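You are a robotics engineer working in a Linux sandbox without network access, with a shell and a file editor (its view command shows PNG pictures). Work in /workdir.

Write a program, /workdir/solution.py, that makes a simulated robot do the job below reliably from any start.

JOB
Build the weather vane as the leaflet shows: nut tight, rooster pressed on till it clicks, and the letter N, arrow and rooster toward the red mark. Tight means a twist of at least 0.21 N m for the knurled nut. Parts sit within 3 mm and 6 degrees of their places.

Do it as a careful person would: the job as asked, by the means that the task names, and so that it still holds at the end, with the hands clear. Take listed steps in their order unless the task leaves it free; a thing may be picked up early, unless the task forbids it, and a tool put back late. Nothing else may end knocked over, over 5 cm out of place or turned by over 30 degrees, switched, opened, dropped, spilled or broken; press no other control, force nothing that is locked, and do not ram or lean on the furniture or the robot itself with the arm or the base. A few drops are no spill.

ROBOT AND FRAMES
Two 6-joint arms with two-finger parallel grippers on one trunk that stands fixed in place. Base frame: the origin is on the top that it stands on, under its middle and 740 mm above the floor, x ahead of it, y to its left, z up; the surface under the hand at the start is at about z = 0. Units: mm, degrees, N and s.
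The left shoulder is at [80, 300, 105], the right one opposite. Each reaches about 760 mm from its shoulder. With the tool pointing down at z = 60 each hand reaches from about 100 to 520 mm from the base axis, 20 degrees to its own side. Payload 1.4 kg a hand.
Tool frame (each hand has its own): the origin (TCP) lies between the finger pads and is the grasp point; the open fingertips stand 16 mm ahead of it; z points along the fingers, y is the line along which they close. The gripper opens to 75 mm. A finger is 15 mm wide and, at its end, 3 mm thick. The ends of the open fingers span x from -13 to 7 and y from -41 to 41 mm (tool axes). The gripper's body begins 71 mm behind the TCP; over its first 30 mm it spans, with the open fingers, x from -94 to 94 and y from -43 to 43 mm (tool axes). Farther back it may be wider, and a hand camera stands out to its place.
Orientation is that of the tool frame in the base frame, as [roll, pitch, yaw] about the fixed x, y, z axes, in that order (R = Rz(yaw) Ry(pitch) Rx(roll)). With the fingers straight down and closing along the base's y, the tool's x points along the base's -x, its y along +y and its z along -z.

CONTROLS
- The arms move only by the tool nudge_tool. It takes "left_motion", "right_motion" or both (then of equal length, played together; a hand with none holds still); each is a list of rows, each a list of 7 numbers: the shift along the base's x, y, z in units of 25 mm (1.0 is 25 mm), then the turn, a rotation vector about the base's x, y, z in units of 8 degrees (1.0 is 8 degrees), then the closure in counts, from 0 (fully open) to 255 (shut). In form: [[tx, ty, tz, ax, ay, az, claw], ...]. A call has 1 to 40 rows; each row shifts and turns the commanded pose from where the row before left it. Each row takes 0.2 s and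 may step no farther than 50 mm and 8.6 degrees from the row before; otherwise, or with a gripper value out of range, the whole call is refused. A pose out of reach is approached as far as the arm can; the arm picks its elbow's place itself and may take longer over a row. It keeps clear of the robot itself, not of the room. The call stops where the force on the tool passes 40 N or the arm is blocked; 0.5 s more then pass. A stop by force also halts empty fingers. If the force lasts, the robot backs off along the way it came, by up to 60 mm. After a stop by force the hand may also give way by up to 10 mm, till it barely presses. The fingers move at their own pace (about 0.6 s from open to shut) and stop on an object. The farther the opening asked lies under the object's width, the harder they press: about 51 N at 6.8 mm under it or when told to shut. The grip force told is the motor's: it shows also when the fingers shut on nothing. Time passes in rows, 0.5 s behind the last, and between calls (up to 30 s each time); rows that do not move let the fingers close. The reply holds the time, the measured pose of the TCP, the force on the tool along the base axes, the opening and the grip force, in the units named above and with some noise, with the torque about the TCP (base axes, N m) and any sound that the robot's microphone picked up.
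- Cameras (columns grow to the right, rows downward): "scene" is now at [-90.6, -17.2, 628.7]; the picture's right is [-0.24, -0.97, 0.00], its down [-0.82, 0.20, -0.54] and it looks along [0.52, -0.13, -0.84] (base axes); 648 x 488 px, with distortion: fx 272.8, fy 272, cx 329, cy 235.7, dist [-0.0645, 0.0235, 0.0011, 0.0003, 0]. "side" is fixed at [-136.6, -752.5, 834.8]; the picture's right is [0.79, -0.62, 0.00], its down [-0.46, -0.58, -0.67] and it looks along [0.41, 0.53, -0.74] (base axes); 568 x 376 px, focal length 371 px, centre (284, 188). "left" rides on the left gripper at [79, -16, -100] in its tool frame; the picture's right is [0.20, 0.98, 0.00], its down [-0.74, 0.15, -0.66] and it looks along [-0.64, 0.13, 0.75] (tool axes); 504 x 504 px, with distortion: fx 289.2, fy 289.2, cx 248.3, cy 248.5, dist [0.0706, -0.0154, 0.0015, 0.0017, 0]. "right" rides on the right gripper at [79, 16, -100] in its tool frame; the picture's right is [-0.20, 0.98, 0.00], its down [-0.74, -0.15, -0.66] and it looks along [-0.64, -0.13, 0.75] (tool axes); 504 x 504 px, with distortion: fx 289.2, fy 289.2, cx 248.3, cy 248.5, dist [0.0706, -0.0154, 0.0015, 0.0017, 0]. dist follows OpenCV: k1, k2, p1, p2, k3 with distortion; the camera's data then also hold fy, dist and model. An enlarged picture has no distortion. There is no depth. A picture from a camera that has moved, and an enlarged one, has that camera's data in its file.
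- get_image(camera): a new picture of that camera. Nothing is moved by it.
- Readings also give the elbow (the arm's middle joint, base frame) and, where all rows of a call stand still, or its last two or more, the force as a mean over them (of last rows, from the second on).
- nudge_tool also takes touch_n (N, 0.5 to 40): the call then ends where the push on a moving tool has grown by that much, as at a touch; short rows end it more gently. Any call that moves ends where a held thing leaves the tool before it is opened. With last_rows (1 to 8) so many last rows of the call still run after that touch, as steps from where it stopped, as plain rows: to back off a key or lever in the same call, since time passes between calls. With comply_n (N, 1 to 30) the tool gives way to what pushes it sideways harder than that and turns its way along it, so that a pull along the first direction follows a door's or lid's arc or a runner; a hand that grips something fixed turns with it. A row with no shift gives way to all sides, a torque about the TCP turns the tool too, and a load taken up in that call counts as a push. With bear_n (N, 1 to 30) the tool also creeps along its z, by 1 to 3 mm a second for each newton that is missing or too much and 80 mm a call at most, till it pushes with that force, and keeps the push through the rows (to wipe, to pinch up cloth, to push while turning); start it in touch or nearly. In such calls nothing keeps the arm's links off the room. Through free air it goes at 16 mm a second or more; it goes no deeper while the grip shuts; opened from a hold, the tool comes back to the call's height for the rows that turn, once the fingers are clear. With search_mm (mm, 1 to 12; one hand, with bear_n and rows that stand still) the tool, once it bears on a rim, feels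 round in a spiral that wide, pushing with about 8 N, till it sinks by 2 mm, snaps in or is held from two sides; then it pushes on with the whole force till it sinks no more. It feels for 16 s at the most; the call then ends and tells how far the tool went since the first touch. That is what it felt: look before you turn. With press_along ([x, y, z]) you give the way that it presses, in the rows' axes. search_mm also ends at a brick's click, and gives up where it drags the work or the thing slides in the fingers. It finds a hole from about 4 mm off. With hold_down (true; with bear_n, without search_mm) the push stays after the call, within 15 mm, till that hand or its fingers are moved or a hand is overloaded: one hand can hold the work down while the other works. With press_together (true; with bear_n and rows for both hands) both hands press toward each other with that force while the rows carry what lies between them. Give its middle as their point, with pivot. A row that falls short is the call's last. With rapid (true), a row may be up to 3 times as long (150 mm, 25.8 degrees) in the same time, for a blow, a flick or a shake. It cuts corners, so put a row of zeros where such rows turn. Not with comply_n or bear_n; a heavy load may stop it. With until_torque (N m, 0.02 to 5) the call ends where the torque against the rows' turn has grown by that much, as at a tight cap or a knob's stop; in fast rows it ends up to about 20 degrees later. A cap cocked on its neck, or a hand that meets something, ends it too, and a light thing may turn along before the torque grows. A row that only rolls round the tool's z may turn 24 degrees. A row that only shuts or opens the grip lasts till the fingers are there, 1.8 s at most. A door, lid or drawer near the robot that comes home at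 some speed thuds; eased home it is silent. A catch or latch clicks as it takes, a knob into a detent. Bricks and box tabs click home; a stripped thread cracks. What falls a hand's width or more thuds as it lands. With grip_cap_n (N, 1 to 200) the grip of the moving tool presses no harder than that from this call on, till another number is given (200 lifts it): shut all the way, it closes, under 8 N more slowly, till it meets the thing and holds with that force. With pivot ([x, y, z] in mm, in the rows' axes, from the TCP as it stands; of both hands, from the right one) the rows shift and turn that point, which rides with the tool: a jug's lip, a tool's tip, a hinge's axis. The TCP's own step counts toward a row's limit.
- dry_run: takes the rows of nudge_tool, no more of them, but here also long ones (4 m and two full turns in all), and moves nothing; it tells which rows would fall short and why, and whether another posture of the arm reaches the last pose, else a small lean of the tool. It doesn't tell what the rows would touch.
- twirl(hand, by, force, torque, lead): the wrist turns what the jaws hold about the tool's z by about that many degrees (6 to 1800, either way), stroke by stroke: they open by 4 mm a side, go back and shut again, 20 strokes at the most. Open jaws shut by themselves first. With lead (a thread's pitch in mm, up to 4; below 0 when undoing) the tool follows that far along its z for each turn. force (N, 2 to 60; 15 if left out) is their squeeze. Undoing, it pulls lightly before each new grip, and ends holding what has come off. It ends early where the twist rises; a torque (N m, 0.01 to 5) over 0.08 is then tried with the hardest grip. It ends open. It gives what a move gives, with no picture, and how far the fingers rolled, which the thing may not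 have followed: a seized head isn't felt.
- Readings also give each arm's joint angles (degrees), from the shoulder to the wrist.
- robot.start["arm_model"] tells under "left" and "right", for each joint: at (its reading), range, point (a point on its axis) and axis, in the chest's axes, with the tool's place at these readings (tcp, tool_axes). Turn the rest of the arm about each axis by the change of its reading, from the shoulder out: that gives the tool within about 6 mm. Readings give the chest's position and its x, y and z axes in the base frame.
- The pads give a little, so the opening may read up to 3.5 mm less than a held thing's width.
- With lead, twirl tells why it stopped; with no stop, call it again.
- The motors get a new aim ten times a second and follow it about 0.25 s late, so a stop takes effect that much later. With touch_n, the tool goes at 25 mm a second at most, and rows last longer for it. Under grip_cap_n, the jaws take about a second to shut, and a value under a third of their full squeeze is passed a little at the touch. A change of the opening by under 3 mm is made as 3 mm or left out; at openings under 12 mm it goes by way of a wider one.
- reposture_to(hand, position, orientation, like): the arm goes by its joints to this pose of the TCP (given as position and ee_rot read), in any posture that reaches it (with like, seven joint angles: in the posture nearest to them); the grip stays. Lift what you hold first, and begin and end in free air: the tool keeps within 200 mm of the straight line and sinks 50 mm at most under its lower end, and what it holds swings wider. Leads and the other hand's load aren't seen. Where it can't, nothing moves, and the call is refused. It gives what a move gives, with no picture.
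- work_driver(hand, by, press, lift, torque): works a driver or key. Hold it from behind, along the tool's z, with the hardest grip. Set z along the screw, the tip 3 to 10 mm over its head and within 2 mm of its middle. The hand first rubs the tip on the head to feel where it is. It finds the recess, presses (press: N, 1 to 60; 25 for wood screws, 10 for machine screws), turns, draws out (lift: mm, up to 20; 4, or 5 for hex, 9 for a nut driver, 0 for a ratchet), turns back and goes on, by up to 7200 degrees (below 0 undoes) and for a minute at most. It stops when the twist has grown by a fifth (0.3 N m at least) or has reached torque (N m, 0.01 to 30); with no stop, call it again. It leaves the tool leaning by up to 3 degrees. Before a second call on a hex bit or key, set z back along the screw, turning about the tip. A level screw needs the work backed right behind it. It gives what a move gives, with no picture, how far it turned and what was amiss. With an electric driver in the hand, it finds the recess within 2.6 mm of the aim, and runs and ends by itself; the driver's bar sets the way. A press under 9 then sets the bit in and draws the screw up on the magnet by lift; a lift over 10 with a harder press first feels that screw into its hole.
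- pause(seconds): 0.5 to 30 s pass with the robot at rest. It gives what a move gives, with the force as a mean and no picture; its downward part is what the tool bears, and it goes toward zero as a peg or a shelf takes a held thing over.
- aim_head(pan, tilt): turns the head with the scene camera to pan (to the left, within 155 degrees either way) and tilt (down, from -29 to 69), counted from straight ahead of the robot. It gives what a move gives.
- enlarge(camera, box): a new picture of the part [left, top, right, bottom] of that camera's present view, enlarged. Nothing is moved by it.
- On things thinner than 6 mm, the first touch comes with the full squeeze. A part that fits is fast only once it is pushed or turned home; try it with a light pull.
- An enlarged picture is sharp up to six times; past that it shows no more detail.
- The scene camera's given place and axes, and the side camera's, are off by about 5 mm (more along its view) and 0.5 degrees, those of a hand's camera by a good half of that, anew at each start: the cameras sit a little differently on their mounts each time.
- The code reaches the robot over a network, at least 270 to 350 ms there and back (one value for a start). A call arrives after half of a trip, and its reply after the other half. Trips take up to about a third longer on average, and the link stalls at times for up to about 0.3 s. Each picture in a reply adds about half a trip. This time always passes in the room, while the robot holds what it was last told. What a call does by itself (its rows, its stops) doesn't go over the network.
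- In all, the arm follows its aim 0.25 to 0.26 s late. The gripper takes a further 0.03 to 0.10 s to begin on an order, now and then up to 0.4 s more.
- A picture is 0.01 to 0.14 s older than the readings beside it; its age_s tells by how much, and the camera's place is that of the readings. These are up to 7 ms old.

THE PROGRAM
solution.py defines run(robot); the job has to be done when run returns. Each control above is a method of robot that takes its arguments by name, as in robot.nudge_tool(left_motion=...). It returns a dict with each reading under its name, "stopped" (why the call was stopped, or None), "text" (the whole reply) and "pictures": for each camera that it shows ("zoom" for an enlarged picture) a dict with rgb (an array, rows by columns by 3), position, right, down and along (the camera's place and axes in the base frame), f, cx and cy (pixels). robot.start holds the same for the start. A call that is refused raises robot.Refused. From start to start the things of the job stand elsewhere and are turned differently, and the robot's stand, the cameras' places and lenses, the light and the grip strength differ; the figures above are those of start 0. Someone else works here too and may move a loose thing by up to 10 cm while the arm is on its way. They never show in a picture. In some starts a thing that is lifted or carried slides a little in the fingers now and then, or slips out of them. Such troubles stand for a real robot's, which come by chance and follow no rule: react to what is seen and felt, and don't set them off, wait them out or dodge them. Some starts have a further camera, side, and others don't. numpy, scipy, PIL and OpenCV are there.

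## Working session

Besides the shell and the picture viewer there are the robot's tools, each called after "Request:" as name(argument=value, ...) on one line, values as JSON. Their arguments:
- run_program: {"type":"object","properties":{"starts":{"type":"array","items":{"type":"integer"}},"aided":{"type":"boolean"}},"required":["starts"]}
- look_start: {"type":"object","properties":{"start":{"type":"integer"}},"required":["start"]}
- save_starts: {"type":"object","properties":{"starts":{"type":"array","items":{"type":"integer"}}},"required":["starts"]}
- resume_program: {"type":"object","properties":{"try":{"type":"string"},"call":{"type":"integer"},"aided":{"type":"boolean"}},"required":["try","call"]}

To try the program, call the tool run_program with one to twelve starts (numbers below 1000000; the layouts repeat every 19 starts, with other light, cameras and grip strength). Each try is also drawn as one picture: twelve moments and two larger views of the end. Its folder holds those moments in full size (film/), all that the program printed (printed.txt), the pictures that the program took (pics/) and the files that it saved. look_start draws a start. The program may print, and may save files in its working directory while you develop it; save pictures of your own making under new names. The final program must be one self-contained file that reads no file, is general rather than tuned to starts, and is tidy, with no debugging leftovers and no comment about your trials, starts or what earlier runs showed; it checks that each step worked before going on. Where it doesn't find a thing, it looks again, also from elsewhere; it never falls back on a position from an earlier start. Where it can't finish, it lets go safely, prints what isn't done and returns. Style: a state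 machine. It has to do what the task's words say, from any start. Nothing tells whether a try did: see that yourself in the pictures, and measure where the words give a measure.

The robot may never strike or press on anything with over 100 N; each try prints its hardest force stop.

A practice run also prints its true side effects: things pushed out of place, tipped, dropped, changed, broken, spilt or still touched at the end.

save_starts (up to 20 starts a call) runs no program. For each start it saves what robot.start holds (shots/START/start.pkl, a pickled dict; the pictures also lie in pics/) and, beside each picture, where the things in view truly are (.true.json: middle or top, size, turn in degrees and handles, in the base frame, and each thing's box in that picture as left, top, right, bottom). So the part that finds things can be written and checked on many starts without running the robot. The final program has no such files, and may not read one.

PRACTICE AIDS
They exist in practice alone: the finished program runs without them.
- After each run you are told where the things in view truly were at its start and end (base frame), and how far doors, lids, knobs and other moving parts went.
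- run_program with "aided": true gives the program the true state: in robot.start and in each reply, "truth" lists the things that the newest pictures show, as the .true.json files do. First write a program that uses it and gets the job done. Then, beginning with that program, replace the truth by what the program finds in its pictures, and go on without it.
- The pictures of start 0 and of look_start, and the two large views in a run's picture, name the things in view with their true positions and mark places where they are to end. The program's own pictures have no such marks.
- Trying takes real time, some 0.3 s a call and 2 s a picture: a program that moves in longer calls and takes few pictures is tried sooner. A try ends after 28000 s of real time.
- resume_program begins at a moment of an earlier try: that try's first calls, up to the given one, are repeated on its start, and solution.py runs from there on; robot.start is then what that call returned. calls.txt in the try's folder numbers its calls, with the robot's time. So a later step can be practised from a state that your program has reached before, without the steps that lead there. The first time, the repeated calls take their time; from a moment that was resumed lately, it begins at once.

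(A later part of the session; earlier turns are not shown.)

```bash
cd /workdir && sed -n 100,236p src/s30_vision.py; grep -v "^ *$" runs/051_start164/log.txt | cut -c1-170 | head -90
```

```text
        seen = carry(where, self.points)
        at = dot(self.view.project(seen) - self.pixels, self.normals)
        misses = self.offsets - at[:, None]
        votes = self.strength * np.exp(-0.5 * (misses / spread) ** 2)
        total = votes.sum(1)
        lateral = self.normals * self.view.focal / seen[:, 2:]
        slope = np.c_[lateral, -dot(lateral, seen[:, :2]) / seen[:, 2]]
        return (dot(votes, misses) / (total + 1e-12), total / (total + 0.3),
                np.c_[slope, np.cross(seen - where[:3, 3], slope) * DEG])

    def support(self, where):
        """The share of edge points that have an edge of the picture right at them; inner edges count for less."""
        at = dot(self.view.project(carry(where, self.points)) - self.pixels, self.normals)
        close = np.abs(self.offsets - at[:, None]) < max(1.2, 0.4 * self.scale)
        return float(np.average((self.strength * close).max(1) > 0.25, weights=np.where(self.outer, 1, 0.3)))


def best_shift(view, edges, reach):
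    """The shift in pixels, up to reach, that lays the edges best on those of the picture, and its score."""
    if len(edges.pixels) < 10:
        return np.zeros(2), 0.0
    stride = int(np.clip(reach / 15, 1, 4))
    span = int(reach / stride) + 1
    bins = np.round(np.arctan2(edges.normals[:, 1], edges.normals[:, 0]) / DEG / 15).astype(int) % 12
    score = np.zeros((2 * span + 1, 2 * span + 1), np.float32)
    for k in np.unique(bins):
        response = np.pad(view.responses(stride)[k], span + 1)
        for x, y in np.round(edges.pixels[bins == k] / stride).astype(int) + 1:
            score += response[y:y + 2 * span + 1, x:x + 2 * span + 1]
    off = np.linspace(-1, 1, 2 * span + 1) ** 2
    score *= 1 - 0.1 * (off[:, None] + off)
    y, x = np.unravel_index(score.argmax(), score.shape)
    return (np.array([x, y]) - span) * float(stride), float(score.max()) / (len(edges.pixels) + 10)


def model_noise(where):
    """Covariance of the errors that remain when a shape fits a picture, for its pose in the camera's frame."""
    noise = np.diag(np.square([0.12, 0.12, 0.12, 0.15, 0.15, 0.15]))
    noise[:3, :3] += np.outer(where[:3, 3], where[:3, 3]) * 0.004 ** 2
    return noise


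def deviations(density, most):
    """Multiples of a standard deviation that are worth trying, so many to each, and at most so many to either side."""
    count = int(min(2.5 * density, most))
    return np.linspace(-2.5, 2.5, 2 * count + 1) if count else [0]


class Match:
    """A shape laid on a picture's edges, given its expected pose in the camera's frame and that pose's covariance.

    The result is the pose, the share of edges found, and what the picture tells (information and pull) about it.
    """

    def __init__(self, view, shape, expected, covariance, faces, worth=25):
        self.view, self.shape, self.expected, self.covariance, self.faces = view, shape, expected, covariance, faces
        self.worth, self.prior = worth, np.linalg.inv(covariance)
        self.pose, self.found, self.count = expected, 0.0, 0
        self.information, self.pull = np.zeros((6, 6)), np.zeros(6)
        edges = Edges(view, shape, expected, faces)
        self.unhidden = edges.unhidden
        if len(edges.points) < 10:
            return
        results = [self.refine(*start) for start in self.starts(edges)]
        most = max(result[3] for result in results)
        best = max(results, key=lambda result: result[0] * min(result[3] / (0.85 * most + 1), 1))
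        _, self.pose, self.found, self.count, self.information, self.pull = best

    def credit(self):
        """The share of edges found, less something for a pose that is far from the expected one."""
        off = difference(self.pose, self.expected)
        return self.found - np.clip(0.006 * (off @ self.prior @ off - 16), 0, 0.25)

    def plain(self):
        """Whether so many edges fit so well that it cannot be chance."""
        return self.count > 100 and self.found > 0.68

    def distance(self, covariance):
        """By how many standard deviations what was seen differs from the expected pose, were this its covariance."""
        drive = self.pull + self.information @ difference(self.pose, self.expected)
        step = np.linalg.solve(self.information + np.linalg.inv(covariance), drive)
        free = np.linalg.solve(self.information + self.prior, drive)
        return float(np.sqrt(max(drive @ (free - step) + free @ self.prior @ free, 0)))

    def starts(self, edges):
        """Poses to begin from, each with the search distance that it needs."""
        arms = carry(self.expected, edges.points) - self.expected[:3, 3]
        middle = arms.mean(0)
        sight = unit(middle + self.expected[:3, 3])
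        across = np.linalg.svd(sight[None])[2][1:]
        motion = np.c_[across, np.cross(middle, across) * DEG]
        spread = motion @ self.covariance @ motion.T
        gain = self.covariance @ motion.T @ np.linalg.inv(spread + 0.1 * np.eye(2))
        rest = self.covariance - gain @ motion @ self.covariance
        depth = np.sqrt(sight @ rest[:3, :3] @ sight)
        size = np.percentile(norm(arms - middle), 90)
        values, axes = np.linalg.eigh(rest[3:, 3:])
        sway = 0 if self.shape.round and abs(axes[:, 2] @ self.expected[:3, 2]) > 0.9 else np.sqrt(values[2]) * DEG * size
        reach = 3 * np.sqrt(np.linalg.eigvalsh(spread)[1])
        zoom = depth * size / norm(self.expected[:3, 3])
        if max(reach, 3 * sway) < 2.5:
            return [(self.expected, 2.5)]
        turn, dolly = rest[:, 3:] @ axes[:, 2] / np.sqrt(values[2]), rest[:, :3] @ sight / depth
        trials, pace = [], max(2, size / 25)
        for shares in itertools.product(deviations(sway / pace, 12), deviations(zoom / pace, 3)):
            guess = moved(self.expected, np.c_[turn, dolly] @ shares)
            pixels, score = best_shift(self.view, Edges(self.view, self.shape, guess, self.faces, 200),
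                                       min(max(reach, 2) * edges.scale, 200))
            pixel = self.view.project(middle + self.expected[:3, 3])
            step = (self.view.ray(pixel + pixels) - self.view.ray(pixel)) * (middle + self.expected[:3, 3])[2]
            trials.append((score * (1 - 0.01 * np.dot(shares, shares)), moved(guess, gain @ across @ step)))
        trials.sort(key=lambda trial: -trial[0])
        reach = float(np.clip(2 + 2 * zoom + min(sway, 1.5), 2.5, 8))
        return [(where, reach) for _, where in trials[:2] + [(0, self.expected)]]

    def refine(self, where, reach):
        found, total, drive = 0.0, np.zeros((6, 6)), np.zeros(6)
        for reach in (reach, (reach + 1) / 2, 1.2):
            edges = Edges(self.view, self.shape, where, self.faces)
            if len(edges.points) < 10:
                return -1.0, where, 0.0, 0, total, drive
            pixels = float(np.clip(reach * edges.scale, 3, 40))
            edges.search(pixels)
            for share in (0.6, 0.45, 0.45, 0.3, 0.3, 0.2, 0.2):
                miss, weight, slope = edges.pull(where, max(pixels * share, 0.8))
                weight = weight * min(1, self.worth / (weight.sum() + 1e-9)) / np.hypot(0.4, 0.12 * edges.scale) ** 2
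                total, drive = slope.T @ (slope * weight[:, None]), slope.T @ (weight * miss)
                # Blur and glare make a thing look stouter or slimmer all round, which says nothing about its distance.
                link, stout = slope.T @ (weight * edges.outer), weight @ edges.outer + np.hypot(0.4, 0.1 * edges.scale) ** -2
                total, drive = total - np.outer(link, link) / stout, drive - link * ((weight * miss) @ edges.outer) / stout
                step = np.linalg.solve(total + self.prior, drive + self.prior @ difference(self.expected, where))
                where, drive = moved(where, step), drive - total @ step
            found = edges.support(where)
        off = difference(where, self.expected)
        return found - 0.003 * off @ self.prior @ off, where, found, len(edges.points), total, drive


== wake mast call 0 t0 real0
#1 t3.2 r n12 d[-20. -0.1 140.4 -0.1 -35.5 0.4] c0 -> p[377.9, -297.3, 269.1] F[-1.4, -0.2, -2.5] M[0.02, -0.03, 0.01] gap74.9/0 
#2 t6.5 l n12 d[-20. 0.1 139.5 0.2 -34.9 -0.4] c0 -> p[377.4, 298.7, 269.3] F[2.9, -1.4, 1.9] M[-0.01, 0.03, 0.0] gap74.9/0 
== survey mast call 2 t6 real6
 @5 base found 0.70 n500 off[-0.3 0.6 4.6 0.2 -0. 0.2] sd[11.6 10.9 10.5 0.5 2.2 3.4] cpu0.3
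 @6 holder found 0.71 n372 off[-4.2 -2.2 0.1 0.1 -0.5 -0.5] sd[9.5 8.4 6.6 0.3 2.1 3.4] cpu0.2
 @7 cross found 0.80 n500 off[1.9 0.5 2.9 0. 0.6 1.3] sd[9.4 7.8 6.2 0.3 2.1 3.4] cpu0.2
 @8 arrow found 0.41 n544 off[-13.5 -17.6 10.5 1.5 -7.9 5.1] sd[8.8 7.5 5.8 3.2 3.4 3.8] cpu0.2
 @9 arrow found 0.60 n730 off[ -6. -17.7 9.8 5. -0.3 3.8] sd[8.8 7.5 5.8 3.2 3.4 3.8] cpu0.2
 @10 arrow found 0.58 n732 off[ 7. 13.4 -10.1 5.5 -1.9 1.3] sd[8.8 7.5 5.8 3.2 3.4 3.8] cpu0.2
 @11 large ball found 0.96 n312 off[ 8.6 -4.8 1.4 -0.3 5.4 8.9] sd[8.8 7.6 5.9 0.3 2.1 3.4] cpu0.1
 @12 sleeve found 0.81 n237 off[ 5.3 2. -0.9 -0.2 0.5 0.6] sd[8.6 7.4 5.6 0.2 2.1 3.4] cpu0.1
 @13 nut found 0.94 n197 off[-0.3 -0.2 -2.4 0. -0. -0. ] sd[8.8 7.5 6. 0.2 2.1 3.4] cpu0.1
 @16 arrow found 0.25 n563 off[-9.5 0. -1.8 -6.2 -7.7 5.2] sd[8.8 7.5 5.5 3.2 3.4 3.8] cpu0.2
 @17 arrow found 0.44 n729 off[-12.6 -5.6 1.9 2.1 -2.9 5.2] sd[8.8 7.6 5.5 3.2 3.4 3.8] cpu0.3
 @18 arrow found 0.45 n711 off[23.2 3.9 -7.3 2.3 -3.5 5.6] sd[8.8 7.7 5.6 3.2 3.4 3.8] cpu0.2
 @21 arrow found 0.43 n541 off[ 11.8 -21.9 14.3 0.8 -1.5 0.9] sd[8.5 7.3 5.7 3.2 3.4 3.8] cpu0.2
 @22 arrow found 0.53 n600 off[ 12.4 -15. 11.7 5. 2.6 0.8] sd[8.5 7.3 5.7 3.2 3.4 3.8] cpu0.2
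 @23 arrow found 0.25 n626 off[-25.9 -11.6 7.6 0.2 -0.5 -10.4] sd[8.7 7.4 5.4 3.2 3.4 3.8] cpu0.2
#24 t35.9 r n9 d[-132.4 -158.5 20. -2.7 -7.5 -40.3] c0 -> p[244.1, -456.8, 290.0] F[1.3, 1.0, 0.7] M[0.02, 0.02, -0.03] gap74.9/0 
#25 t38.6 l n9 d[-131.8 156.8 20.1 2.8 -7.7 40.1] c0 -> p[247.7, 455.4, 289.5] F[0.8, 0.3, 1.1] M[0.02, -0.01, -0.01] gap74.9/0 
 @28 arrow found 0.41 n544 off[-12.4 -17.9 11.1 1.9 -7.5 4.7] sd[8.5 7.3 5.6 3.2 3.4 3.8] cpu0.2
 @29 arrow found 0.60 n735 off[ -4.2 -15.8 7.9 5.4 -0.6 3.8] sd[8.5 7.3 5.6 3.2 3.4 3.8] cpu0.3
 @30 arrow found 0.37 n682 off[ 2.3 12.3 -2.9 5.5 1.7 5.7] sd[8.7 7.3 5.4 3.2 3.4 3.8] cpu0.2
 @31 small ball found 0.86 n168 off[ 2.8 2.3 -1.6 -0.1 -0.2 -0.2] sd[8.6 7.5 5.9 0.2 2.1 3.4] cpu0.1
 @34 arrow found 0.25 n647 off[ 0.4 3.3 -3.7 -7.5 -2.8 1.8] sd[8.7 7.5 5.5 3.2 3.4 3.8] cpu0.2
 @35 arrow found 0.48 n733 off[-13.5 -8.5 0.1 2.2 -3.4 5.6] sd[8.7 7.6 5.5 3.2 3.4 3.8] cpu0.2
 @36 arrow found 0.25 n519 off[-3.2 1.6 0. -3.9 0.5 -0.6] sd[8.5 7.2 5.7 3.2 3.4 3.8] cpu0.2
 @39 arrow found 0.37 n557 off[-1.2 -1.3 0.8 1.2 -2.3 1.4] sd[8.4 7.2 5.6 3.2 3.4 3.8] cpu0.2
 @40 arrow found 0.34 n510 off[ 4. 0.9 0.3 1.5 3.2 -2.1] sd[8.6 7.3 5.4 3.2 3.4 3.8] cpu0.2
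 @41 arrow found 0.55 n608 off[ 11.8 -16. 10.1 5.7 2.9 0.6] sd[8.4 7.2 5.7 3.2 3.4 3.8] cpu0.2
#42 t63.1 r n18 d[-105.1 437.6 -101.2 -4.7 17. 112.6] c0 -> p[139.5, -19.4, 188.9] F[0.1, -0.5, 0.7] M[0.0, -0.02, 0.02] gap74.9/0 
 @44 arrow found 0.22 n561 off[-14.1 -10.1 -1.6 3.2 -5.3 17.9] sd[24.1 25.4 16.6 4.4 4.8 4.3] cpu0.4
 @45 arrow found 0.15 n633 off[34.5 14. -5.9 -8.6 3.1 6. ] sd[23.1 23.7 16.9 4.4 4.8 4.3] cpu0.6
 @46 arrow found 0.40 n289 off[-16. -8.5 33.7 7.9 -4.2 -12.2] sd[41.6 44.4 15.9 4.4 4.8 4.3] cpu0.3
#47 t72.1 r n18 d[ 349.5 -397. 121.4 9.7 -18.2 -87.8] c0 -> p[489.5, -415.2, 310.3] F[2.1, -0.7, 1.9] M[0.03, 0.02, -0.03] gap74.9/0 
#48 t75.0 l n10 d[243. -39.8 20.8 0.6 -1.6 -25. ] c0 -> p[490.6, 415.3, 311.1] F[-2.2, -0.9, -2.5] M[0.02, -0.02, -0.01] gap74.9/0 
 @51 arrow found 0.41 n563 off[-12.1 -18.2 10.2 1.7 -7.1 4.4] sd[8.5 7.3 5.6 3.2 3.4 3.8] cpu0.2
 @52 arrow found 0.59 n733 off[ -6.2 -17.3 13.2 4. 0. 3.2] sd[8.5 7.3 5.6 3.2 3.4 3.8] cpu0.2
 @53 arrow found 0.29 n345 off[-18.5 1. 1. -4.2 1.5 -12.2] sd[9.1 8.2 6.5 3.2 3.4 3.8] cpu0.2
 @56 arrow found 0.25 n649 off[ 0.7 2.6 -4.3 -7.2 -2.9 1.7] sd[8.7 7.5 5.5 3.2 3.4 3.8] cpu0.3
 @57 arrow found 0.45 n732 off[-1.1 -2.4 0.8 2.1 -2.8 5.1] sd[8.7 7.6 5.5 3.2 3.4 3.8] cpu0.2
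 @58 arrow found 0.22 n681 off[-6.3 2. -0.6 -5. 0.8 1.4] sd[8.7 7.5 5.4 3.2 3.4 3.8] cpu0.2
 @61 arrow found 0.43 n548 off[ 9.9 -20.6 13. -0.1 -3.7 -1.3] sd[8.4 7.2 5.6 3.2 3.4 3.8] cpu0.2
 @62 arrow found 0.31 n533 off[ 3.6 0.4 -0.9 0.8 2.6 -1.7] sd[8.6 7.3 5.4 3.2 3.4 3.8] cpu0.2
 @63 arrow found 0.54 n607 off[ 9.2 -8.2 5.7 5.7 2.8 0.6] sd[8.4 7.2 5.7 3.2 3.4 3.8] cpu0.2
#64 t99.4 l n10 d[-245.2 40.3 -21.7 -0.9 1.9 25.3] c0 -> p[245.1, 456.6, 289.2] F[0.0, 0.6, -1.3] M[-0.01, -0.05, -0.02] gap74.9/0 
#65 t103.9 r n18 d[-348.2 394.5 -121.2 -9.9 18.1 86.9] c0 -> p[142.2, -21.4, 188.7] F[0.5, 1.4, 1.0] M[0.01, 0.0, 0.02] gap74.9/0 
 @67 arrow found 0.09 n613 off[-29.7 -14.6 -2.7 -0.3 -4. 9.4] sd[23.9 25.3 16.8 4.4 4.8 4.3] cpu0.4
 @68 arrow found 0.19 n648 off[-28.7 -18.2 14.3 -0.5 -7.8 -5.6] sd[23. 23.7 16.9 4.4 4.8 4.3] cpu0.5
 @69 arrow found 0.53 n398 off[75.7 54.2 21.3 -2.6 6.8 -0.2] sd[41.6 44.4 15.9 4.4 4.8 4.3] cpu0.2
#70 t113.7 r n23 d[ -62.7 -521.1 101.4 -1.7 -14.8 -157.1] c0 -> p[78.2, -540.7, 288.8] F[0.6, 1.5, -0.3] M[0.04, -0.01, 0.01] gap74.9/0 
#71 t115.6 l n5 d[-46.3 41.9 0.3 -0. -0.1 14.8] c0 -> p[198.3, 497.4, 289.3] F[0.1, 1.9, -0.2] M[0.01, 0.01, 0.02] gap74.9/0 
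 @74 arrow found 0.33 n562 off[-3.9 -2.6 -0.7 0.7 -7.4 4.4] sd[8.5 7.3 5.6 3.2 3.4 3.8] cpu0.2
 @75 arrow found 0.10 n453 off[-1.2 1.3 -1.6 10. -7.3 2.8] sd[8.9 8.2 6.4 3.2 3.4 3.8] cpu0.2
 @76 arrow found 0.61 n728 off[ -6. -17.8 12.1 4.6 -0.2 3.4] sd[8.5 7.3 5.6 3.2 3.4 3.8] cpu0.2
 @79 arrow found 0.19 n609 off[ 0.8 4. -2.8 -7.9 -6.4 -6. ] sd[9. 7.4 6.2 3.2 3.4 3.8] cpu0.2
 @80 arrow found 0.22 n579 off[ 1.3 0. 1.7 -3.3 4.2 -5.1] sd[9.1 7.4 6.3 3.2 3.4 3.8] cpu0.2
 @81 arrow found 0.25 n665 off[-4.8 -0.3 -4.5 -5.3 -6.6 4.6] sd[8.7 7.5 5.5 3.2 3.4 3.8] cpu0.3
 @84 arrow found 0.37 n545 off[-0.7 -1.2 1.9 0.9 -1.8 1.1] sd[8.4 7.2 5.6 3.2 3.4 3.8] cpu0.2
 @85 arrow found 0.32 n538 off[ 4.9 -1.1 0.4 -1.3 1.1 -0.8] sd[8.6 7.3 5.4 3.2 3.4 3.8] cpu0.2
 @86 arrow found 0.55 n606 off[ 8. -14.9 11.7 5. 1.1 -1.9] sd[8.4 7.2 5.7 3.2 3.4 3.8] cpu0.2
#87 t137.1 l n5 d[ 47.2 -41.7 0.3 -0.1 0.1 -15. ] c0 -> p[245.1, 456.5, 289.8] F[-0.3, 0.1, -0.4] M[-0.01, 0.03, 0.02] gap74.9/0 
#88 t139.4 r n7 d[ 87. -41.3 -107.3 7.8 1.8 13.2] c0 -> p[165.0, -582.8, 182.7] F[-0.8, 0.1, 1.1] M[0.02, 0.03, 0.04] gap74.9/0 
#90 t142.1 r n5 d[-45.2 30.3 35.9 12.8 3.3 -8.1] c0 -> p[120.9, -553.6, 218.9] F[0.6, 0.8, -1.5] M[-0.03, -0.03, -0.02] gap74.9/0 
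#92 t147.1 r n16 d[-57. 55.7 -56.5 7.1 29.2 96.3] c0 -> p[63.8, -498.2, 162.4] F[0.1, -0.7, 1.5] M[0.02, -0.01, -0.02] gap74.9/0 
#94 t151.1 r n11 d[227.8 17.1 21.8 4.8 -28.6 -55.8] c0 -> p[289.9, -479.7, 183.8] F[-2.1, 1.9, -2.4] M[0.02, 0.02, 0.03] gap74.9/0 
#96 t156.0 r n16 d[-100.9 30.8 -21.3 -13.8 26.2 95.5] c0 -> p[191.2, -450.1, 163.2] F[0.8, -0.3, 0.2] M[-0.02, 0.0, -0.05] gap74.9/0 
#98 t160.0 r n11 d[161.8 160.1 21. 21.7 -18.6 -55.4] c0 -> p[351.4, -289.1, 183.4] F[0.0, 0.0, 0.0] M[-0.02, 0.0, 0.07] gap74.9/0 
#100 t165.4 r n16 d[-97.4 -41.9 -20.9 -27.5 11.5 95.4] c0 -> p[255.3, -331.3, 163.0] F[0.1, -0.8, 0.4] M[-0.01, -0.02, 0.01] gap74.9/0 
#102 t169.7 r n11 d[ 21.9 227.6 21.1 28.8 -0.4 -55.9] c0 -> p[275.0, -105.0, 183.5] F[-0.4, 0.2, -0.8] M[-0.03, -0.01, 0.03] gap74.9/0 
 @104 arrow found 0.25 n569 off[ 30.8 -39.7 1.9 8.3 -0.1 -5.7] sd[23.2 24.8 16.6 4.4 4.8 4.3] cpu0.4
#105 t175.7 r n14 d[ -30.7 -351.2 106. 0.1 -19.4 -80.1] c0 -> p[244.8, -455.6, 290.4] F[-0.1, 0.6, 0.6] M[0.03, 0.01, -0.05] gap74.9/0 
#106 t181.3 l n22 d[ -70.8 -501. -105.5 -10.4 25.7 -109.6] c0 -> p[175.3, -43.3, 183.9] F[0.7, 1.3, 0.1] M[0.01, -0.03, 0.01] gap74.9/0 
 @108 arrow found 0.21 n552 off[ 16.7 -10.4 -17.8 4.3 -0.9 -8.4] sd[48.9 53.6 21.2 4.4 4.8 4.3] cpu0.3
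 @109 arrow found 0.26 n544 off[ 13.8 22.6 -27.6 3. 1.1 -5.5] sd[43.7 48.2 19.2 4.4 4.8 4.3] cpu0.4
 @110 arrow found 0.34 n441 off[ 7.1 35.8 1.2 -1.6 4.5 -0.2] sd[37.9 41.9 17.3 4.4 4.8 4.3] cpu0.4
#111 t191.6 l n21 d[ 70.2 498.9 105.8 7.5 -18.4 110.4] c0 -> p[245.3, 453.5, 290.2] F[-1.5, -0.5, -3.2] M[0.04, -0.04, -0.03] gap74.9/0 
#112 t196.7 r n21 d[-100.7 443.6 -106.4 -8.9 18.3 140. ] c0 -> p[144.8, -12.5, 182.9] F[0.3, -2.1, -2.3] M[-0.02, 0.03, 0.05] gap74.9/0 
 @114 arrow found 0.12 n645 off[ -4.3 8.4 -37.8 -1.2 4. 10.3] sd[23.8 23.9 14.5 4.3 4.8 4.4] cpu0.5
 @115 arrow found 0.21 n607 off[ 5.3 -19.2 -24.9 2.1 -1.2 -0.5] sd[24.8 25.1 14.2 4.3 4.8 4.4] cpu0.4
 @116 arrow found 0.18 n365 off[21.5 13.1 0.4 3.8 5.9 -0.6] sd[22.2 20.9 17.7 4.3 4.8 4.4] cpu0.4
#117 t206.4 r n21 d[ 99.5 -444.7 107. 8.7 -18.2 -139.9] c0 -> p[244.5, -456.2, 289.8] F[0.2, -0.9, 0.2] M[-0.01, 0.0, 0.03] gap74.9/0 
#118 t211.8 l n22 d[-118.9 -379.4 -138.6 2. 9.1 -143.9] c0 -> p[125.7, 74.9, 151.3] F[-1.0, 0.5, 0.4] M[-0.01, 0.05, 0.02] gap74.9/0 
 @120 arrow found 0.30 n441 off[ 18. -23.9 4.9 5.8 1.9 -2.4] sd[32. 31.9 14.4 4.2 4.9 4.4] cpu0.4
 @121 arrow found 0.34 n323 off[ 4.4 2.8 -17.4 -0.4 -0.2 9.1] sd[30.1 30. 14.3 4.2 4.9 4.4] cpu0.4
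 @122 arrow found 0.31 n556 off[ -6.3 -18.6 33.8 -2.7 -4.3 -5.8] sd[34.1 34.2 14.2 4.2 4.9 4.4] cpu0.4
#123 t218.4 l n5 d[ 17.4 -62.7 33.1 12.5 -2.8 3.9] c0 -> p[143.0, 11.4, 185.0] F[0.3, 0.4, -1.5] M[-0.01, -0.02, -0.04] gap74.9/0 
 @125 arrow found 0.16 n646 off[ 12.9 -10.2 -12.5 -2. -0.1 8.6] sd[23.8 23.8 17.7 4.3 4.8 4.4] cpu0.4
 @126 arrow found 0.33 n555 off[10.4 5.2 24.4 -1.1 0.4 -2.5] sd[32.3 33.8 14.5 4.3 4.8 4.4] cpu0.4
```

```bash
cd /workdir && cat src/s25_parts.py; grep -h "SEAT --" runs/04[78]_*/log.txt runs/05[01]_*/log.txt | awk '{print $6}' | head -0; for d in runs/04[78]_* runs/05[01]_*; do echo -n "$(basename $d): "; grep "SEAT --" $d/log.txt | awk '{printf "%s ", $6}'; echo; done
```

```text
# ---------------------------------------------------------------- the kit, the room and the hand

def outline(text):
    return np.array(text.split(), float).reshape(-1, 2)


LETTER_OUTLINES = {
    "S": outline("""-14.5 13.7 -14.5 10.3 -7 4.7 8.4 4.5 15.2 11.8 11.8 22.7 -5.8 29.1 -7 32.9 -3.1 36.5 4.1 36.5 10.5 32.4
        13.6 33.6 14.2 36.9 6.6 42.4 -6 42.5 -13.6 35 -13.3 31 -10.6 24.3 6.7 18.2 8.4 13.7 4.8 10 -4.1 10.1 -11.1 15.1"""),
    "N": outline("""-15 5.7 -12 4.3 -9 5.7 -9 30.3 9.6 5.5 12 4.3 15 5.7 15 40.9 12 42.3 9 40.9 9 16.3 -9.6 41.1
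        -12 42.3 -15 40.9"""),
    "W": outline("""-11.5 4.7 -6.8 4.7 0 21.8 6.8 4.7 11.5 4.7 20.1 40.6 17.5 42.5 14.3 41.8 8.4 16.8 2.3 32.3 -2.3 32.3
        -8.4 16.8 -14.3 41.8 -17.5 42.5 -20.1 40.6"""),
    "E": outline("""-13.2 7.6 -11.7 6.1 13.4 6.1 14.8 9.1 13.4 12.1 -7.2 12.1 -7.2 21.6 9.2 21.6 10.5 24.6 9.2 27.6 -7.2 27.6
        -7.2 37.1 13.4 37.1 14.8 40.1 13.4 43.1 -11.7 43.1 -13.2 41.6""")}
ROOSTER_BODY = outline("""-5.6 23.1 10.2 23.1 25.3 33.1 31.3 48.1 30.5 49.2 33.3 79.6 42.7 81.2 32.1 85.5 28.5 90.3
    20.5 89.2 9.6 56.3 -10.4 53.9 -20.8 76.6 -29.2 84.5 -36.4 75.9 -35.2 56 -22.4 39 -19.5 32.2""")
ROOSTER_TAIL = outline("""-20.7 76.3 -34.9 93.5 -49.7 90.7 -59.5 76.9 -57.4 73.4 -53.4 72.4 -44.8 83.9 -37.6 84.4
    -31.2 76.3 -34.4 75.1 -41.8 79.3 -44.3 78.7 -54.9 68.2 -58.5 53.6 -55.2 50.8 -51.3 51.2 -47.6 64.4 -41.8 70.2
    -33.4 64.5 -33.1 61.5 -41.6 63.3 -43.2 62 -50.2 51.5 -50.3 38.5 -46.5 36.8 -42.5 38.4 -42.4 49 -38.5 54.7
    -28.8 51.7""")
ROOSTER_COMB = outline("18.5 86.4 15.5 96.3 22.1 91.8 23.4 100.4 28.2 89.7 33 97.4 32.3 86.5")
ROOSTER_LEG = outline("-5.4 22.4 -6.7 15.3 -4.9 4.1 -0.8 4 -2.8 15 -1 23.7")
ROOSTER_WATTLE = outline("30.6 70.8 34.1 68.1 37.4 73.3 32.3 78")
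RED_MARK = outline("41 20.2 41 -20.2 81.8 0")
SHEET = pose(rx(62))
SLOTS = {"mast": shift(80, 45, 43.3), "rooster": shift(-50, 45, 26), "S": shift(-90, -45, 26), "N": shift(-30, -45, 26),
         "W": shift(30, -45, 26), "E": shift(90, -45, 26)}


def square(side):
    return rectangle(side, side)


def tenon(shape, length, width, depth, chamfer, colour):
    return shape.loft([(rectangle(length - 2 * chamfer, width - 2 * chamfer), -depth),
                       (rectangle(length, width), chamfer - depth), (rectangle(length, width), 0)], colour)


def base_shape():
    shape = Shape(2).box(169.4, 129.5, 0, 14, WOOD).box(69.6, 69.6, 14, 19, BLACK).box(25.6, 25.6, 19, 55.5, BLACK)
    for x, y in square(2):
        shape.lathe([(4.2, 14), (4.2, 15.4)], STEEL, shift(72.5 * x, 52.3 * y), False)
        shape.lathe([(4.5, 19), (4.5, 20.2)], STEEL, shift(26.2 * x, 26.2 * y), False)
    return shape.mark(square(15.6), 55.5, BLACK).mark(RED_MARK, 14, RED)


def holder_shape():
    shape = Shape(2).box(249.4, 149.8, 0, 8, WOOD)
    for name, slot in SLOTS.items():
        length, width = {"mast": (29, 29), "rooster": (32, 24)}.get(name, (28, 24))
        shape.box(length, width, 8, slot[2, 3], WOOD, *slot[:2, 3])
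    return shape.mark(square(14.3), 0, WOOD, SLOTS["mast"])


def mast_shape():
    shape = tenon(Shape(1.5), 11.6, 11.6, 32.2, 2, STEEL).lathe([(14, 0), (14, 5.2)], STEEL)
    shape.loft([(square(11.5), 5.2), (square(11.5), 126), (square(8.2), 128.3)], STEEL)
    return shape.lathe([(3.75, 128.3), (3.75, 146.6)], STEEL).lathe([(3.05, 146.6), (3.05, 173.7), (1.45, 176)], STEEL)


def cross_shape():
    shape = Shape(1.5).box(24.8, 24.8, 0, 24, BLACK).mark(square(13.3), 24, BLACK)
    for turn in (pose(rz(angle)) for angle in range(0, 360, 90)):
        shape.box(64, 7.7, 0.3, 7.6, BLACK, 44.4, frame=turn).box(17.6, 13.6, 0, 18, BLACK, 85.2, frame=turn)
        shape.mark(rectangle(14.8, 10.8, 85.2), 18, BLACK, turn)
    return shape


def letter_shape(name):
    shape = tenon(Shape(1), 10, 6, 13, 1.2, BRASS).box(29.8, 6.6, 0, 4.9, BRASS)
    return shape.prism(LETTER_OUTLINES[name], -2.95, 2.95, BRASS, UPRIGHT)


def arrow_shape():
    shape = Shape(1.5).lathe([(10.85, 0), (10.85, 31.8)], BLACK).box(21.8, 13.6, 31.8, 46, BLACK)
    for ends in ((-64.8, -10.4), (10.4, 92.6)):
        shape.lathe([(3.8, x) for x in ends], BLACK, pose(ry(90), 24 * UP))
    shape.mark(rectangle(16.5, 8.3), 46, BLACK).prism(outline("92.6 8.2 135.5 24.1 92.6 40"), -3.7, 3.7, BLACK, UPRIGHT)
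    tail = outline("-64.8 27.5 -77.8 43 -122 43 -106 24.1 -122 5.2 -77.8 5.2 -64.8 20.7")
    return shape.prism(tail, -2, 2, BLACK, UPRIGHT)


def rooster_shape():
    shape = tenon(Shape(1.5), 14, 6, 12, 1.2, COPPER).box(25.9, 7.2, 0, 4, COPPER)
    for plate, half, colour in ((ROOSTER_BODY, 3.95, COPPER), (ROOSTER_TAIL, 2.45, COPPER), (ROOSTER_LEG, 2.45, COPPER),
                                (ROOSTER_LEG + (10, 0), 2.45, COPPER), (ROOSTER_COMB, 1.85, RED), (ROOSTER_WATTLE, 1.85, RED)):
        shape.prism(plate, -half, half, colour, UPRIGHT)
    return shape


def finger_shape(gap):
    """The blades of both fingers, in the tool frame."""
    shape = Shape(1.5)
    for side in (1, -1):
        sections = []
        for z, near, far, back, thick in ((-46, 10.9, -47.5, 4, 26), (-20.2, 8.1, -31.7, 10, 5.7), (15, 4.7, -6.4, 5.9, 2.5)):
            corners = np.array([(far, 0), (near, 0), (back, thick), (far + 1, thick)]) + (0, gap / 2)
            sections.append(((corners * (1, side))[::side], z))
        shape.loft(sections, BLACK)
    shape.sharp = shape.sharp[shape.sharp[:, 2] > -35]
    return shape


def hand_faces(hand, gap):
    """A slightly generous hull of the hand and its camera, which hides things from other cameras."""
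    shape = Shape(100).box(108, 92, -105, -66, BLACK, -42).box(72, 72, -215, -105, BLACK, -44)
    shape.box(34, 34, -118, -84, BLACK, 79, 16 * SIDE[hand]).box(80, 22, -140, -112, BLACK, 28, 8 * SIDE[hand])
    for side in (1, -1):
        sections = (108, 28, -42, 13, -66), (62, 27, -19, 13, -45), (43, 7, -12, 3, -19), (15, 4, -1, 1.6, 16)
        shape.loft([(rectangle(length, width, x, side * (gap / 2 + y)), z) for length, width, x, y, z in sections], BLACK)
    return shape.faces


ARM_FACES = (Shape(100).box(95, 95, -60, 310, BLACK).faces, Shape(100).box(95, 85, -45, 280, BLACK, -48).faces,
             Shape(100).box(125, 75, -110, 20, BLACK, 30).faces)
SHAPES = {
    "base": base_shape(), "holder": holder_shape(), "mast": mast_shape(), "cross": cross_shape(),
    "sleeve": Shape(1, True).lathe([(14, 0), (14, 25)], BLACK).bore(9.3, 25, BLACK),
    "large ball": Shape(1, True).ball(28, 50.2, COPPER).bore(9.25, 50.2, COPPER),
    "small ball": Shape(1, True).ball(20, 31.8, COPPER).bore(9.15, 31.8, COPPER),
    "nut": Shape(1, True).lathe([(15.35, 0), (15.35, 14)], BRASS).bore(4.2, 14, BRASS),
    "arrow": arrow_shape(), "rooster": rooster_shape(), **{name: letter_shape(name) for name in LETTER_OUTLINES},
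    "can": Shape(50).box(250, 160, 0, 205, GREEN, 20).box(270, 40, 0, 305, GREEN, 20).box(220, 50, 20, 305, GREEN, -205),
    "leaflet": Shape(50).box(430, 305, -20, 5, WOOD, 0, 148, SHEET),
    "stand": Shape(2).box(70, 60, 0, 10, WOOD).lathe([(3, 10), (3, 32)], STEEL)}


047_start124: 0.0 -0.8 -0.9 
047_start125: -0.1 -0.1 -0.1 
047_start126: -0.5 -0.2 -0.3 
047_start127: -0.6 -0.1 -0.2 
047_start128: 0.0 0.4 0.4 
047_start129: 
047_start130: -0.6 -0.3 -0.6 
047_start131: -0.4 -0.3 -0.3 
047_start132: -0.4 -0.1 -0.3 
047_start133: -0.2 -0.5 -0.3 
047_start136: -0.4 -0.3 -0.2 
047_start154: -0.7 -1.0 -0.8 
048_start129: -0.5 0.1 -0.9 
048_start134: -0.3 -0.5 -0.3 
048_start137: -0.6 -0.2 -0.4 
048_start138: -0.6 -0.8 -0.8 
048_start139: -0.4 -0.2 -0.3 
048_start140: -0.2 -0.0 -0.1 
048_start141: -0.0 -0.6 -0.7 
048_start142: -0.1 -0.0 0.0 
048_start143: -0.3 -0.5 -0.5 
048_start144: -0.4 -0.4 -0.4 
048_start145: -0.4 -0.4 -0.7 
048_start146: 0.3 -0.1 -0.2 
050_start147: 0.0 -0.4 -0.4 -0.5 
050_start148: -0.4 -0.7 -0.0 -0.2 
050_start149: -0.6 -0.3 -0.2 -0.3 
050_start150: -0.2 0.1 0.1 -0.1 
050_start151: -0.4 -0.2 -0.3 -0.3 
050_start152: 0.1 -0.2 -0.5 -0.9 
050_start153: 0.2 0.3 0.4 0.3 
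050_start155: -0.6 -0.6 -0.5 -0.5 
050_start156: -0.4 0.3 0.1 -0.1 
050_start157: -0.6 -0.6 -0.5 -0.6 
050_start158: -0.4 -0.2 -0.2 -0.3 
050_start159: -0.4 -0.1 -0.3 -0.4 
051_start160: -0.5 -1.0 -1.0 -1.1 
051_start161: 0.0 0.2 0.2 0.1 
051_start162: -0.2 0.1 0.1 0.1 
051_start163: -0.4 -0.3 -0.4 -0.4 
051_start164: 
051_start165: -0.3 -0.5 -0.5 -0.5 
051_start166: 0.1 -0.2 -0.3 -0.3 
051_start167: -0.7 -0.0 -0.5 -0.5 
051_start168: -0.1 -0.0 -0.0 -0.1 
051_start169: 1.1 -0.1 0.1 -0.1 -0.1 
051_start170: 0.1 0.6 0.5 0.5 
051_start171: 0.0 -2.4 -2.1 -2.2 
```

```bash
cd /workdir && cat src/s40_plan.py; sed -n 95,168p src/s10_geom.py; grep -n "def hand_balls" -A22 src/s20_shape.py
```

```text
# ---------------------------------------------------------------- clearance and paths

def _rod(a, b, radius, count):
    return [(*p, radius) for p in np.linspace(a, b, count)]


def _finger_balls():
    """Balls (x, y beyond the pad, z, radius) that fill one finger."""
    balls = []
    for z, near, far, thick in ((13, 5.5, -8, 4), (6, 6.5, -13, 5), (-2, 7.5, -18, 7), (-11, 8, -24, 10), (-22, 9, -32, 14),
                                (-35, 10, -42, 19), (-48, 10, -58, 24), (-60, 10, -94, 24)):
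        r = thick / 2
        balls += _rod((near - r, r, z), (far + r, r, z), r, int(np.ceil((near - far) / max(thick * 0.8, 5))))
    return np.array(balls)


FINGER_BALLS = _finger_balls()
BODY_BALLS = np.array([(x, y, -84, 15) for x in np.linspace(-80, -8, 5) for y in np.linspace(-30, 30, 4)]
                      + _rod((-44, 0, -115), (-44, 0, -170), 33, 4) + [(-85, 0, -110, 20)]
                      + _rod((-89, -36, -76), (-89, 36, -76), 7, 7))
ARM_BALLS = (np.array(_rod((0, 0, 60), (0, 0, 264), 44, 6)),
             np.array(_rod((-45, 0, 30), (-60, 0, 245), 40, 7)),
             np.array([(0, 0, -30, 38), (45, 0, -74, 36), (70, 0, -74, 30)]))


@functools.lru_cache
def hand_balls(hand, gap):
    camera = np.array([79, 16 * SIDE[hand], -101])
    fingers = [(FINGER_BALLS + (0, gap / 2, 0, 0)) * (1, side, 1, 1) for side in (1, -1)]
    return np.vstack(fingers + [BODY_BALLS, _rod((-5, 0, -135), camera, 7, 9), [(*camera, 18)]])


def place_balls(at, rot, balls):
    """Balls given in a frame (or in many frames at once) in the outer frame."""
    centres = balls[:, :3] @ np.swapaxes(rot, -1, -2) + at[..., None, :]
    return np.concatenate([centres, np.broadcast_to(balls[:, 3:], centres.shape[:-1] + (1,))], -1)


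def gaps(these, those):
    """The distances between two sets of balls."""
    a, b = these[..., :3], those[..., :3]
    squares = dot(a, a)[..., None] + dot(b, b)[..., None, :] - 2 * a @ np.swapaxes(b, -1, -2)
    return np.sqrt(np.maximum(squares, 0)) - these[..., 3:] - those[..., None, :, 3]


def as_balls(points, radius):
    return np.c_[points, np.full(len(points), radius)]


# the robot's fixed parts, with the distance that it keeps from them by itself
STAND = [post(146, 0, 33), post(80, 0, 600, -10), block(120, 120, 540, 720, -90)] + [
    solid for x, y, _ in SHOULDER.values()
    for solid in (post(134, 0, 155, x + 5, y), block(104, 225, 0, 52, x, y))]


COARSE_HAND = np.array([(-44, 0, -85, 72), (-44, 0, -150, 40), (-15, 0, -25, 58), (70, 0, -104, 32), (25, 0, -120, 22)])


class Space:
    """The room as one arm meets it, with what its hand holds; the other arm may take any of the given postures.

    The other hand is given a wide berth, unless its fingers' gap is told.
    """

    def __init__(self, hand, gap, solids, postures=(), load=np.zeros((0, 4)), floor=0, other_gap=None):
        self.hand, self.gap, self.load, self.floor, self.solids = hand, gap, load, floor, list(solids) + STAND
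        other = HANDS[hand == "right"]
        bodies = [balls + (0, 0, 0, 10) for balls in (*ARM_BALLS, COARSE_HAND)]
        if other_gap is not None:
            bodies[-1] = hand_balls(other, round(other_gap)) + (0, 0, 0, 3)
        self.other = np.vstack([np.zeros((0, 4))] + [
            place_balls(*link, balls) for joints in postures for link, balls in zip(links(other, joints), bodies)])

    def clearance(self, joints, gap=None, tips=1, floor=None):
        """The least distance to anything, for each set of joint angles; that of the fingertips counts tips times."""
        hand = np.vstack([hand_balls(self.hand, self.gap if gap is None else gap), self.load])
        upper, fore, wrist, tool = (place_balls(*link, balls) for link, balls in
                                    zip(links(self.hand, np.atleast_2d(joints)), (*ARM_BALLS, hand)))
        balls = np.concatenate([upper[:, 2:], fore, wrist, tool], 1)
        centres, radii = balls[..., :3], balls[..., 3]
        least = centres[..., 2] - radii - (self.floor if floor is None else floor)
        low, high = centres.min((0, 1)), centres.max((0, 1))
        for solid in self.solids:
            if solid.near(low, high):
                least = np.minimum(least, solid.distance(centres) - radii)
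        least[:, -len(hand):] *= np.where(hand[:, 2] > -15, tips, 1)
        least = least.min(1)
        for mine, theirs in ((balls, self.other[None]), (tool, upper)):
            if theirs.shape[1]:
                least = np.minimum(least, gaps(mine, theirs).min((1, 2)))
        return least

    def way_out(self, arm, tool, then):
        """Where the tool best goes in a straight line to get out of a tight spot and have room in the space that follows."""
        best, most = tool, -np.inf
        for direction in (-tool[:3, 2], unit(UP - tool[:3, 2]), UP, unit(UP + tool[:3, 0]), -tool[:3, 2] * (1, 1, 0)):
            poses = np.array([shift(*direction * mm) @ tool for mm in range(0, 140, 7)])
            way = backward(self.hand, poses)
            clear, room = self.clearance(way, floor=0), arm.room(poses)
            usable = np.cumprod((clear > min(clear[0] - 1.5, 8)) & (room > min(room[0] - 0.01, 2.5)))
            clear = np.where(usable, np.minimum(np.minimum(clear, then.clearance(way)), 26), -np.inf)
            if clear.max() > most + 2:
                best, most = poses[clear.argmax()], clear.max()
            if most == 26:
                break
        return best

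    def route(self, start, goal, margin):
        """Joint-space waypoints that keep the margin, except near an end that lies closer; None if there are none."""
        ends = np.minimum(self.clearance([start, goal]) - 1, margin)
        room = min(joint_room(self.hand, np.array([start, goal])).min() - 0.5, 5)

        def free(a, b):
            way = np.linspace(a, b, int(np.abs(b - a).max() / 2) + 2)
            need = np.minimum(*(end + 0.5 * np.abs(way - q).max(1) for end, q in zip(ends, (start, goal))))
            need = np.minimum(need, margin)
            return joint_room(self.hand, way).min() > room and all(
                (self.clearance(way[k::4]) >= need[k::4]).all() for k in (2, 0, 1, 3) if len(way) > k)

        if free(start, goal):
            return [goal]
        random = np.random.default_rng(0)
        vias = start + (goal - start) * random.uniform(0.1, 0.9, (500, 1))
        vias += random.normal(size=(500, 6)) * random.uniform(3, 35, (500, 1))
        vias = vias[joint_room(self.hand, vias) > 6]
        costs = norm(vias - start) + norm(vias - goal) + links(self.hand, vias)[3][0][:, 2] / 4
        for via in vias[np.argsort(costs)][:250]:
            if self.clearance(via)[0] > margin and free(start, via) and free(via, goal):
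                return [via, goal]
        low = np.maximum(LIMITS[self.hand][:, 0] + 6, np.minimum(start, goal) - 50)
        high = np.minimum(LIMITS[self.hand][:, 1] - 6, np.maximum(start, goal) + 50)
        trees = [[start]], [[goal]]
        for turn in range(1200):
            mine, theirs = trees[turn % 2], trees[1 - turn % 2]
            aim = random.uniform(low, high)
            branch = min(mine, key=lambda way: norm(way[-1] - aim))
            new = branch[-1] + (aim - branch[-1]) * min(1, random.uniform(6, 45) / norm(aim - branch[-1]))
            if not free(branch[-1], new):
                continue
            mine.append(branch + [new])
            meeting = min(theirs, key=lambda way: norm(way[-1] - new))
            if free(new, meeting[-1]):
                way = (mine[-1] + meeting[::-1])[::1 if turn % 2 == 0 else -1]
                short = [0]
                while short[-1] < len(way) - 1:
                    short.append(next(k for k in range(len(way) - 1, short[-1], -1)
                                      if k == short[-1] + 1 or free(way[short[-1]], way[k])))
                return [way[k] for k in short[1:]]
        return None




def lean(m):
    return np.arccos(np.clip(m[2, 2], -1, 1)) / DEG


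# ---------------------------------------------------------------- arm kinematics

FINGERS_DOWN = np.diag([-1.0, 1.0, -1.0])
SIDE = {"right": 1, "left": -1}
SHOULDER = {hand: np.array([60.0, -300.0 * side, 105.0]) for hand, side in SIDE.items()}
UPPER_ARM = np.array([0.0, 0.0, 264.0])
FOREARM = np.array([-60.0, 0.0, 245.0])
WRIST = np.array([0.0, 0.0, -73.9])
HAND = np.array([44.0, 0.0, 166.3])
STIFFNESS = np.array([500, 500, 500, 10, 10, 10])  # N m to the radian
LIMITS = {hand: np.array([sorted((-148 * side, 173 * side)), (-88, 118), (2, 175), (-88, 88), (-88, 88), (-118, 118)], float)
          for hand, side in SIDE.items()}


def tool_pose(at, yaw=0.0, tilt=0.0):
    """Fingers down, closing level; a positive tilt swings the fingertips toward yaw and lowers the camera."""
    return pose(rz(yaw) @ ry(-tilt) @ FINGERS_DOWN, at)


def links(hand, q):
    """Origin and axes of upper arm, forearm, wrist and tool; q may hold many sets of joint angles."""
    q = np.asarray(q, float)
    base = rz(q[..., 0])
    upper = base @ ry(q[..., 1])
    fore = upper @ ry(q[..., 2])
    wrist = fore @ ry(q[..., 3] - 180)
    tool = wrist @ rx(q[..., 4]) @ rz(q[..., 5]) @ FINGERS_DOWN
    shoulder = SHOULDER[hand] + 20 * base[..., 0]
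    elbow = shoulder + upper @ UPPER_ARM
    joint = elbow + fore @ FOREARM
    return (shoulder, upper), (elbow, fore), (joint, wrist), (joint + wrist @ WRIST + tool @ HAND, tool)


def forward(hand, q):
    at, rot = links(hand, q)[3]
    return pose(rot, at)


def backward(hand, m):
    """Joint angles that put the tool at pose m (or at many poses); where the arm is too short it is fully stretched."""
    joint = m[..., :3, 3] - m[..., :3, :3] @ HAND - SHOULDER[hand]
    swing = np.arctan2(joint[..., 1], joint[..., 0]) / DEG
    rot = rz(-swing) @ m[..., :3, :3] @ FINGERS_DOWN
    pitch = np.arctan2(rot[..., 0, 2], rot[..., 2, 2]) / DEG
    wrist = ry(pitch) @ WRIST
    out, up = norm(joint[..., :2]) - 20 - wrist[..., 0], joint[..., 2] - wrist[..., 2]
    a, b = norm(UPPER_ARM), norm(FOREARM)
    bend = np.arccos(np.clip((out * out + up * up - a * a - b * b) / (2 * a * b), -1, 1))
    shoulder = (np.arctan2(out, up) - np.arctan2(b * np.sin(bend), a + b * np.cos(bend))) / DEG
    elbow = (bend - np.arctan2(FOREARM[0], FOREARM[2])) / DEG
    return np.stack([swing, shoulder, elbow, pitch + 180 - shoulder - elbow, np.arcsin(np.clip(-rot[..., 1, 2], -1, 1)) / DEG,
                     np.arctan2(rot[..., 1, 0], rot[..., 1, 1]) / DEG], -1)


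def give(hand, q, point):
    """Degrees by which the joints' aims must lead for each newton pressed down at a point (given in the tool's frame)."""
    at, rot = links(hand, q[..., None, :] + np.r_[np.zeros((1, 6)), 0.01 * np.eye(6)])[3]
    height = at[..., 2] + dot(rot[..., 2, :], point[..., None, :])
    return (height[..., :1] - height[..., 1:]) / 0.01 / 1000 / DEG ** 2 / STIFFNESS


def joint_room(hand, q):
    """Degrees left to the nearest joint limit; the elbow keeps away from full stretch, the wrist from over the shoulder."""
    limbs, pitches = np.array([UPPER_ARM, FOREARM, -WRIST]), np.cumsum(q[..., 1:4], -1) * DEG
    out = np.cos(pitches) @ limbs[:, 0] + np.sin(pitches) @ limbs[:, 2]
    return np.min([(q - LIMITS[hand][:, 0]).min(-1), (LIMITS[hand][:, 1] - q).min(-1), q[..., 2] - 28, out / 3 - 8], 0)
```

```bash
cd /workdir && cat dev/ed.py dev/mk.sh dev/final.sh; grep -n "swing(\|prods(" src/*.py; grep -n "^PARTS" -A24 src/s55_grips.py
```

```text
import glob
def sub(f,a,b):
    f=glob.glob('/workdir/src/'+f+'*')[0] if '/' not in f else f
    s=open(f).read();assert s.count(a)==1,(f,a,s.count(a));open(f,'w').write(s.replace(a,b))
def cut(f,a,z,b):
    """replace from a up to (not including) z"""
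    f=glob.glob('/workdir/src/'+f+'*')[0] if '/' not in f else f
    s=open(f).read();assert s.count(a)==1,(f,a,s.count(a));i=s.index(a);j=s.index(z,i+1) if z else len(s);open(f,'w').write(s[:i]+b+s[j:])
#!/bin/bash
# mk.sh [checkpoint path] : writes the dev stub
if [ -z "$1" ]; then cp /workdir/dev/sol_dev.py /workdir/solution.py; else
cat > /workdir/solution.py <<EOT
import sys;sys.path.insert(0,'/workdir/dev')
from harness import *
def run(robot):
    devrun(robot,'$(realpath $1)')
EOT
fi
#!/bin/bash
cd /workdir && cat src/s*.py > solution.py && python3 -c "import ast,sys;ast.parse(open('solution.py').read())" && python3 -c "import time;t=time.time();import solution;print('import %.1fs'%(time.time()-t))"; rm -rf __pycache__
src/s65_turn.py:151:def prods(way):
src/s65_turn.py:166:def plan_swing(rig, angle):
src/s65_turn.py:174:    poses = about(where, angles, prods(way)[:, None])
src/s65_turn.py:193:def swing(rig, wanted, slack):
src/s65_turn.py:200:        arm, poses = plan_swing(rig, off)
src/s65_turn.py:202:            arm, poses = plan_swing(rig, off - 360 * np.sign(off))
src/s70_job.py:115:        swing(self.rig, heading_on_base(self.rig, arrow) + best, 3.5)
src/s70_job.py:222:        swing(self.rig, 0, 1.8)
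107:PARTS = {part.name: part for part in (
108-    Part("mast", "base", shift(z=55.5), 32, QUARTERS, [93.7],
109-         (heights(60, 45, 75, 90, 105), [0], range(24, 92, 4), (0, 10), 12, 28, 62),
110-         awkward=[(heights(50, 80, 110), [0], (*SIDEWAYS[1:], -118), (10, 13), 12, 18, 62, 1)]),
111-    on_mast("sleeve", 5, ANY_TURN, (0, 90), (heights(16), [0], TILTS, [5], 28), awkward=end_to_end(25, 8)),
112-    on_mast("large ball", 30, ANY_TURN, (0, 35, 55, 72, 90), (heights(25), [0], TILTS, [3], 56), awkward=end_to_end(50.2, 0)),
113-    on_mast("cross", 80, QUARTERS, (0, 180), (heights(18), [0], TILTS, [11], 24.8),
114-            ([(45, 0, 4), (64, 0, 4)], (0, 180), (0, 20, 40, 140, 160, 180, 200), [11], 7.7, 24, 20, 1, False)),
115-    on_cross("S", 180, 0, (-14.9, 15)), on_cross("N", 0, 0, (-15, 15)),
116-    on_cross("W", 90, 90, (-20.2, 20.2), (0, 180)), on_cross("E", 270, 90, (-13.2, 14.8)),
117-    on_mast("small ball", 104, ANY_TURN, (0, 48, 70, 90), (heights(16), [0], TILTS, [5], 40), awkward=end_to_end(31.8, 2)),
118-    on_mast("nut", 142, ANY_TURN, (0, 90), (heights(9), [0], TILTS, [12], 30.7, 24, 30), awkward=end_to_end(14, 8)),
119-    on_mast("arrow", 150, (0,), (0, 90, -90), (heights(39), (90, 270), TILTS, [9], 21.8, 24, 40),
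120-            (heights(22), (0, 180), TILTS, [6], 21.7, 24, 30, 0.3),
121-            ([(55, 0, 24), (-48, 0, 24)], (0, 180), range(-30, 50, 10), [6], 7.6, 24, 20, 1, False),
122-            awkward=all_round(7.6, (70, 0, 24), (40, 24, 7.6, 90), (-35, 24, 7.6, 90), (85, 24, 7.6, 90), (-95, 24, 37.8, 90))),
123-    Part("rooster", "arrow", shift(z=46), 12, (0,), (90, -90),
124-         (heights(40, 33, 47, 27), (0, 180), range(22, 80, 2), (4, 9, 14), 8, 24, 50),
125-         ([(23, 0, 70), (-27, 0, 72)], (0, 180), range(-20, 70, 10), [8], 8, 24, 30, 1, False),
126-         awkward=all_round(7.9, (0, 0, 40), (22.1, 64, 19.5, 12), (0, 39, 32, 90), (0, -7, 14, 0), (0, 3, 25.9, 0)),
127-         skews=(-8, -4, 4, 8)))}
128-
129-
130-# ---------------------------------------------------------------- choosing arm, hold and way
131-
```

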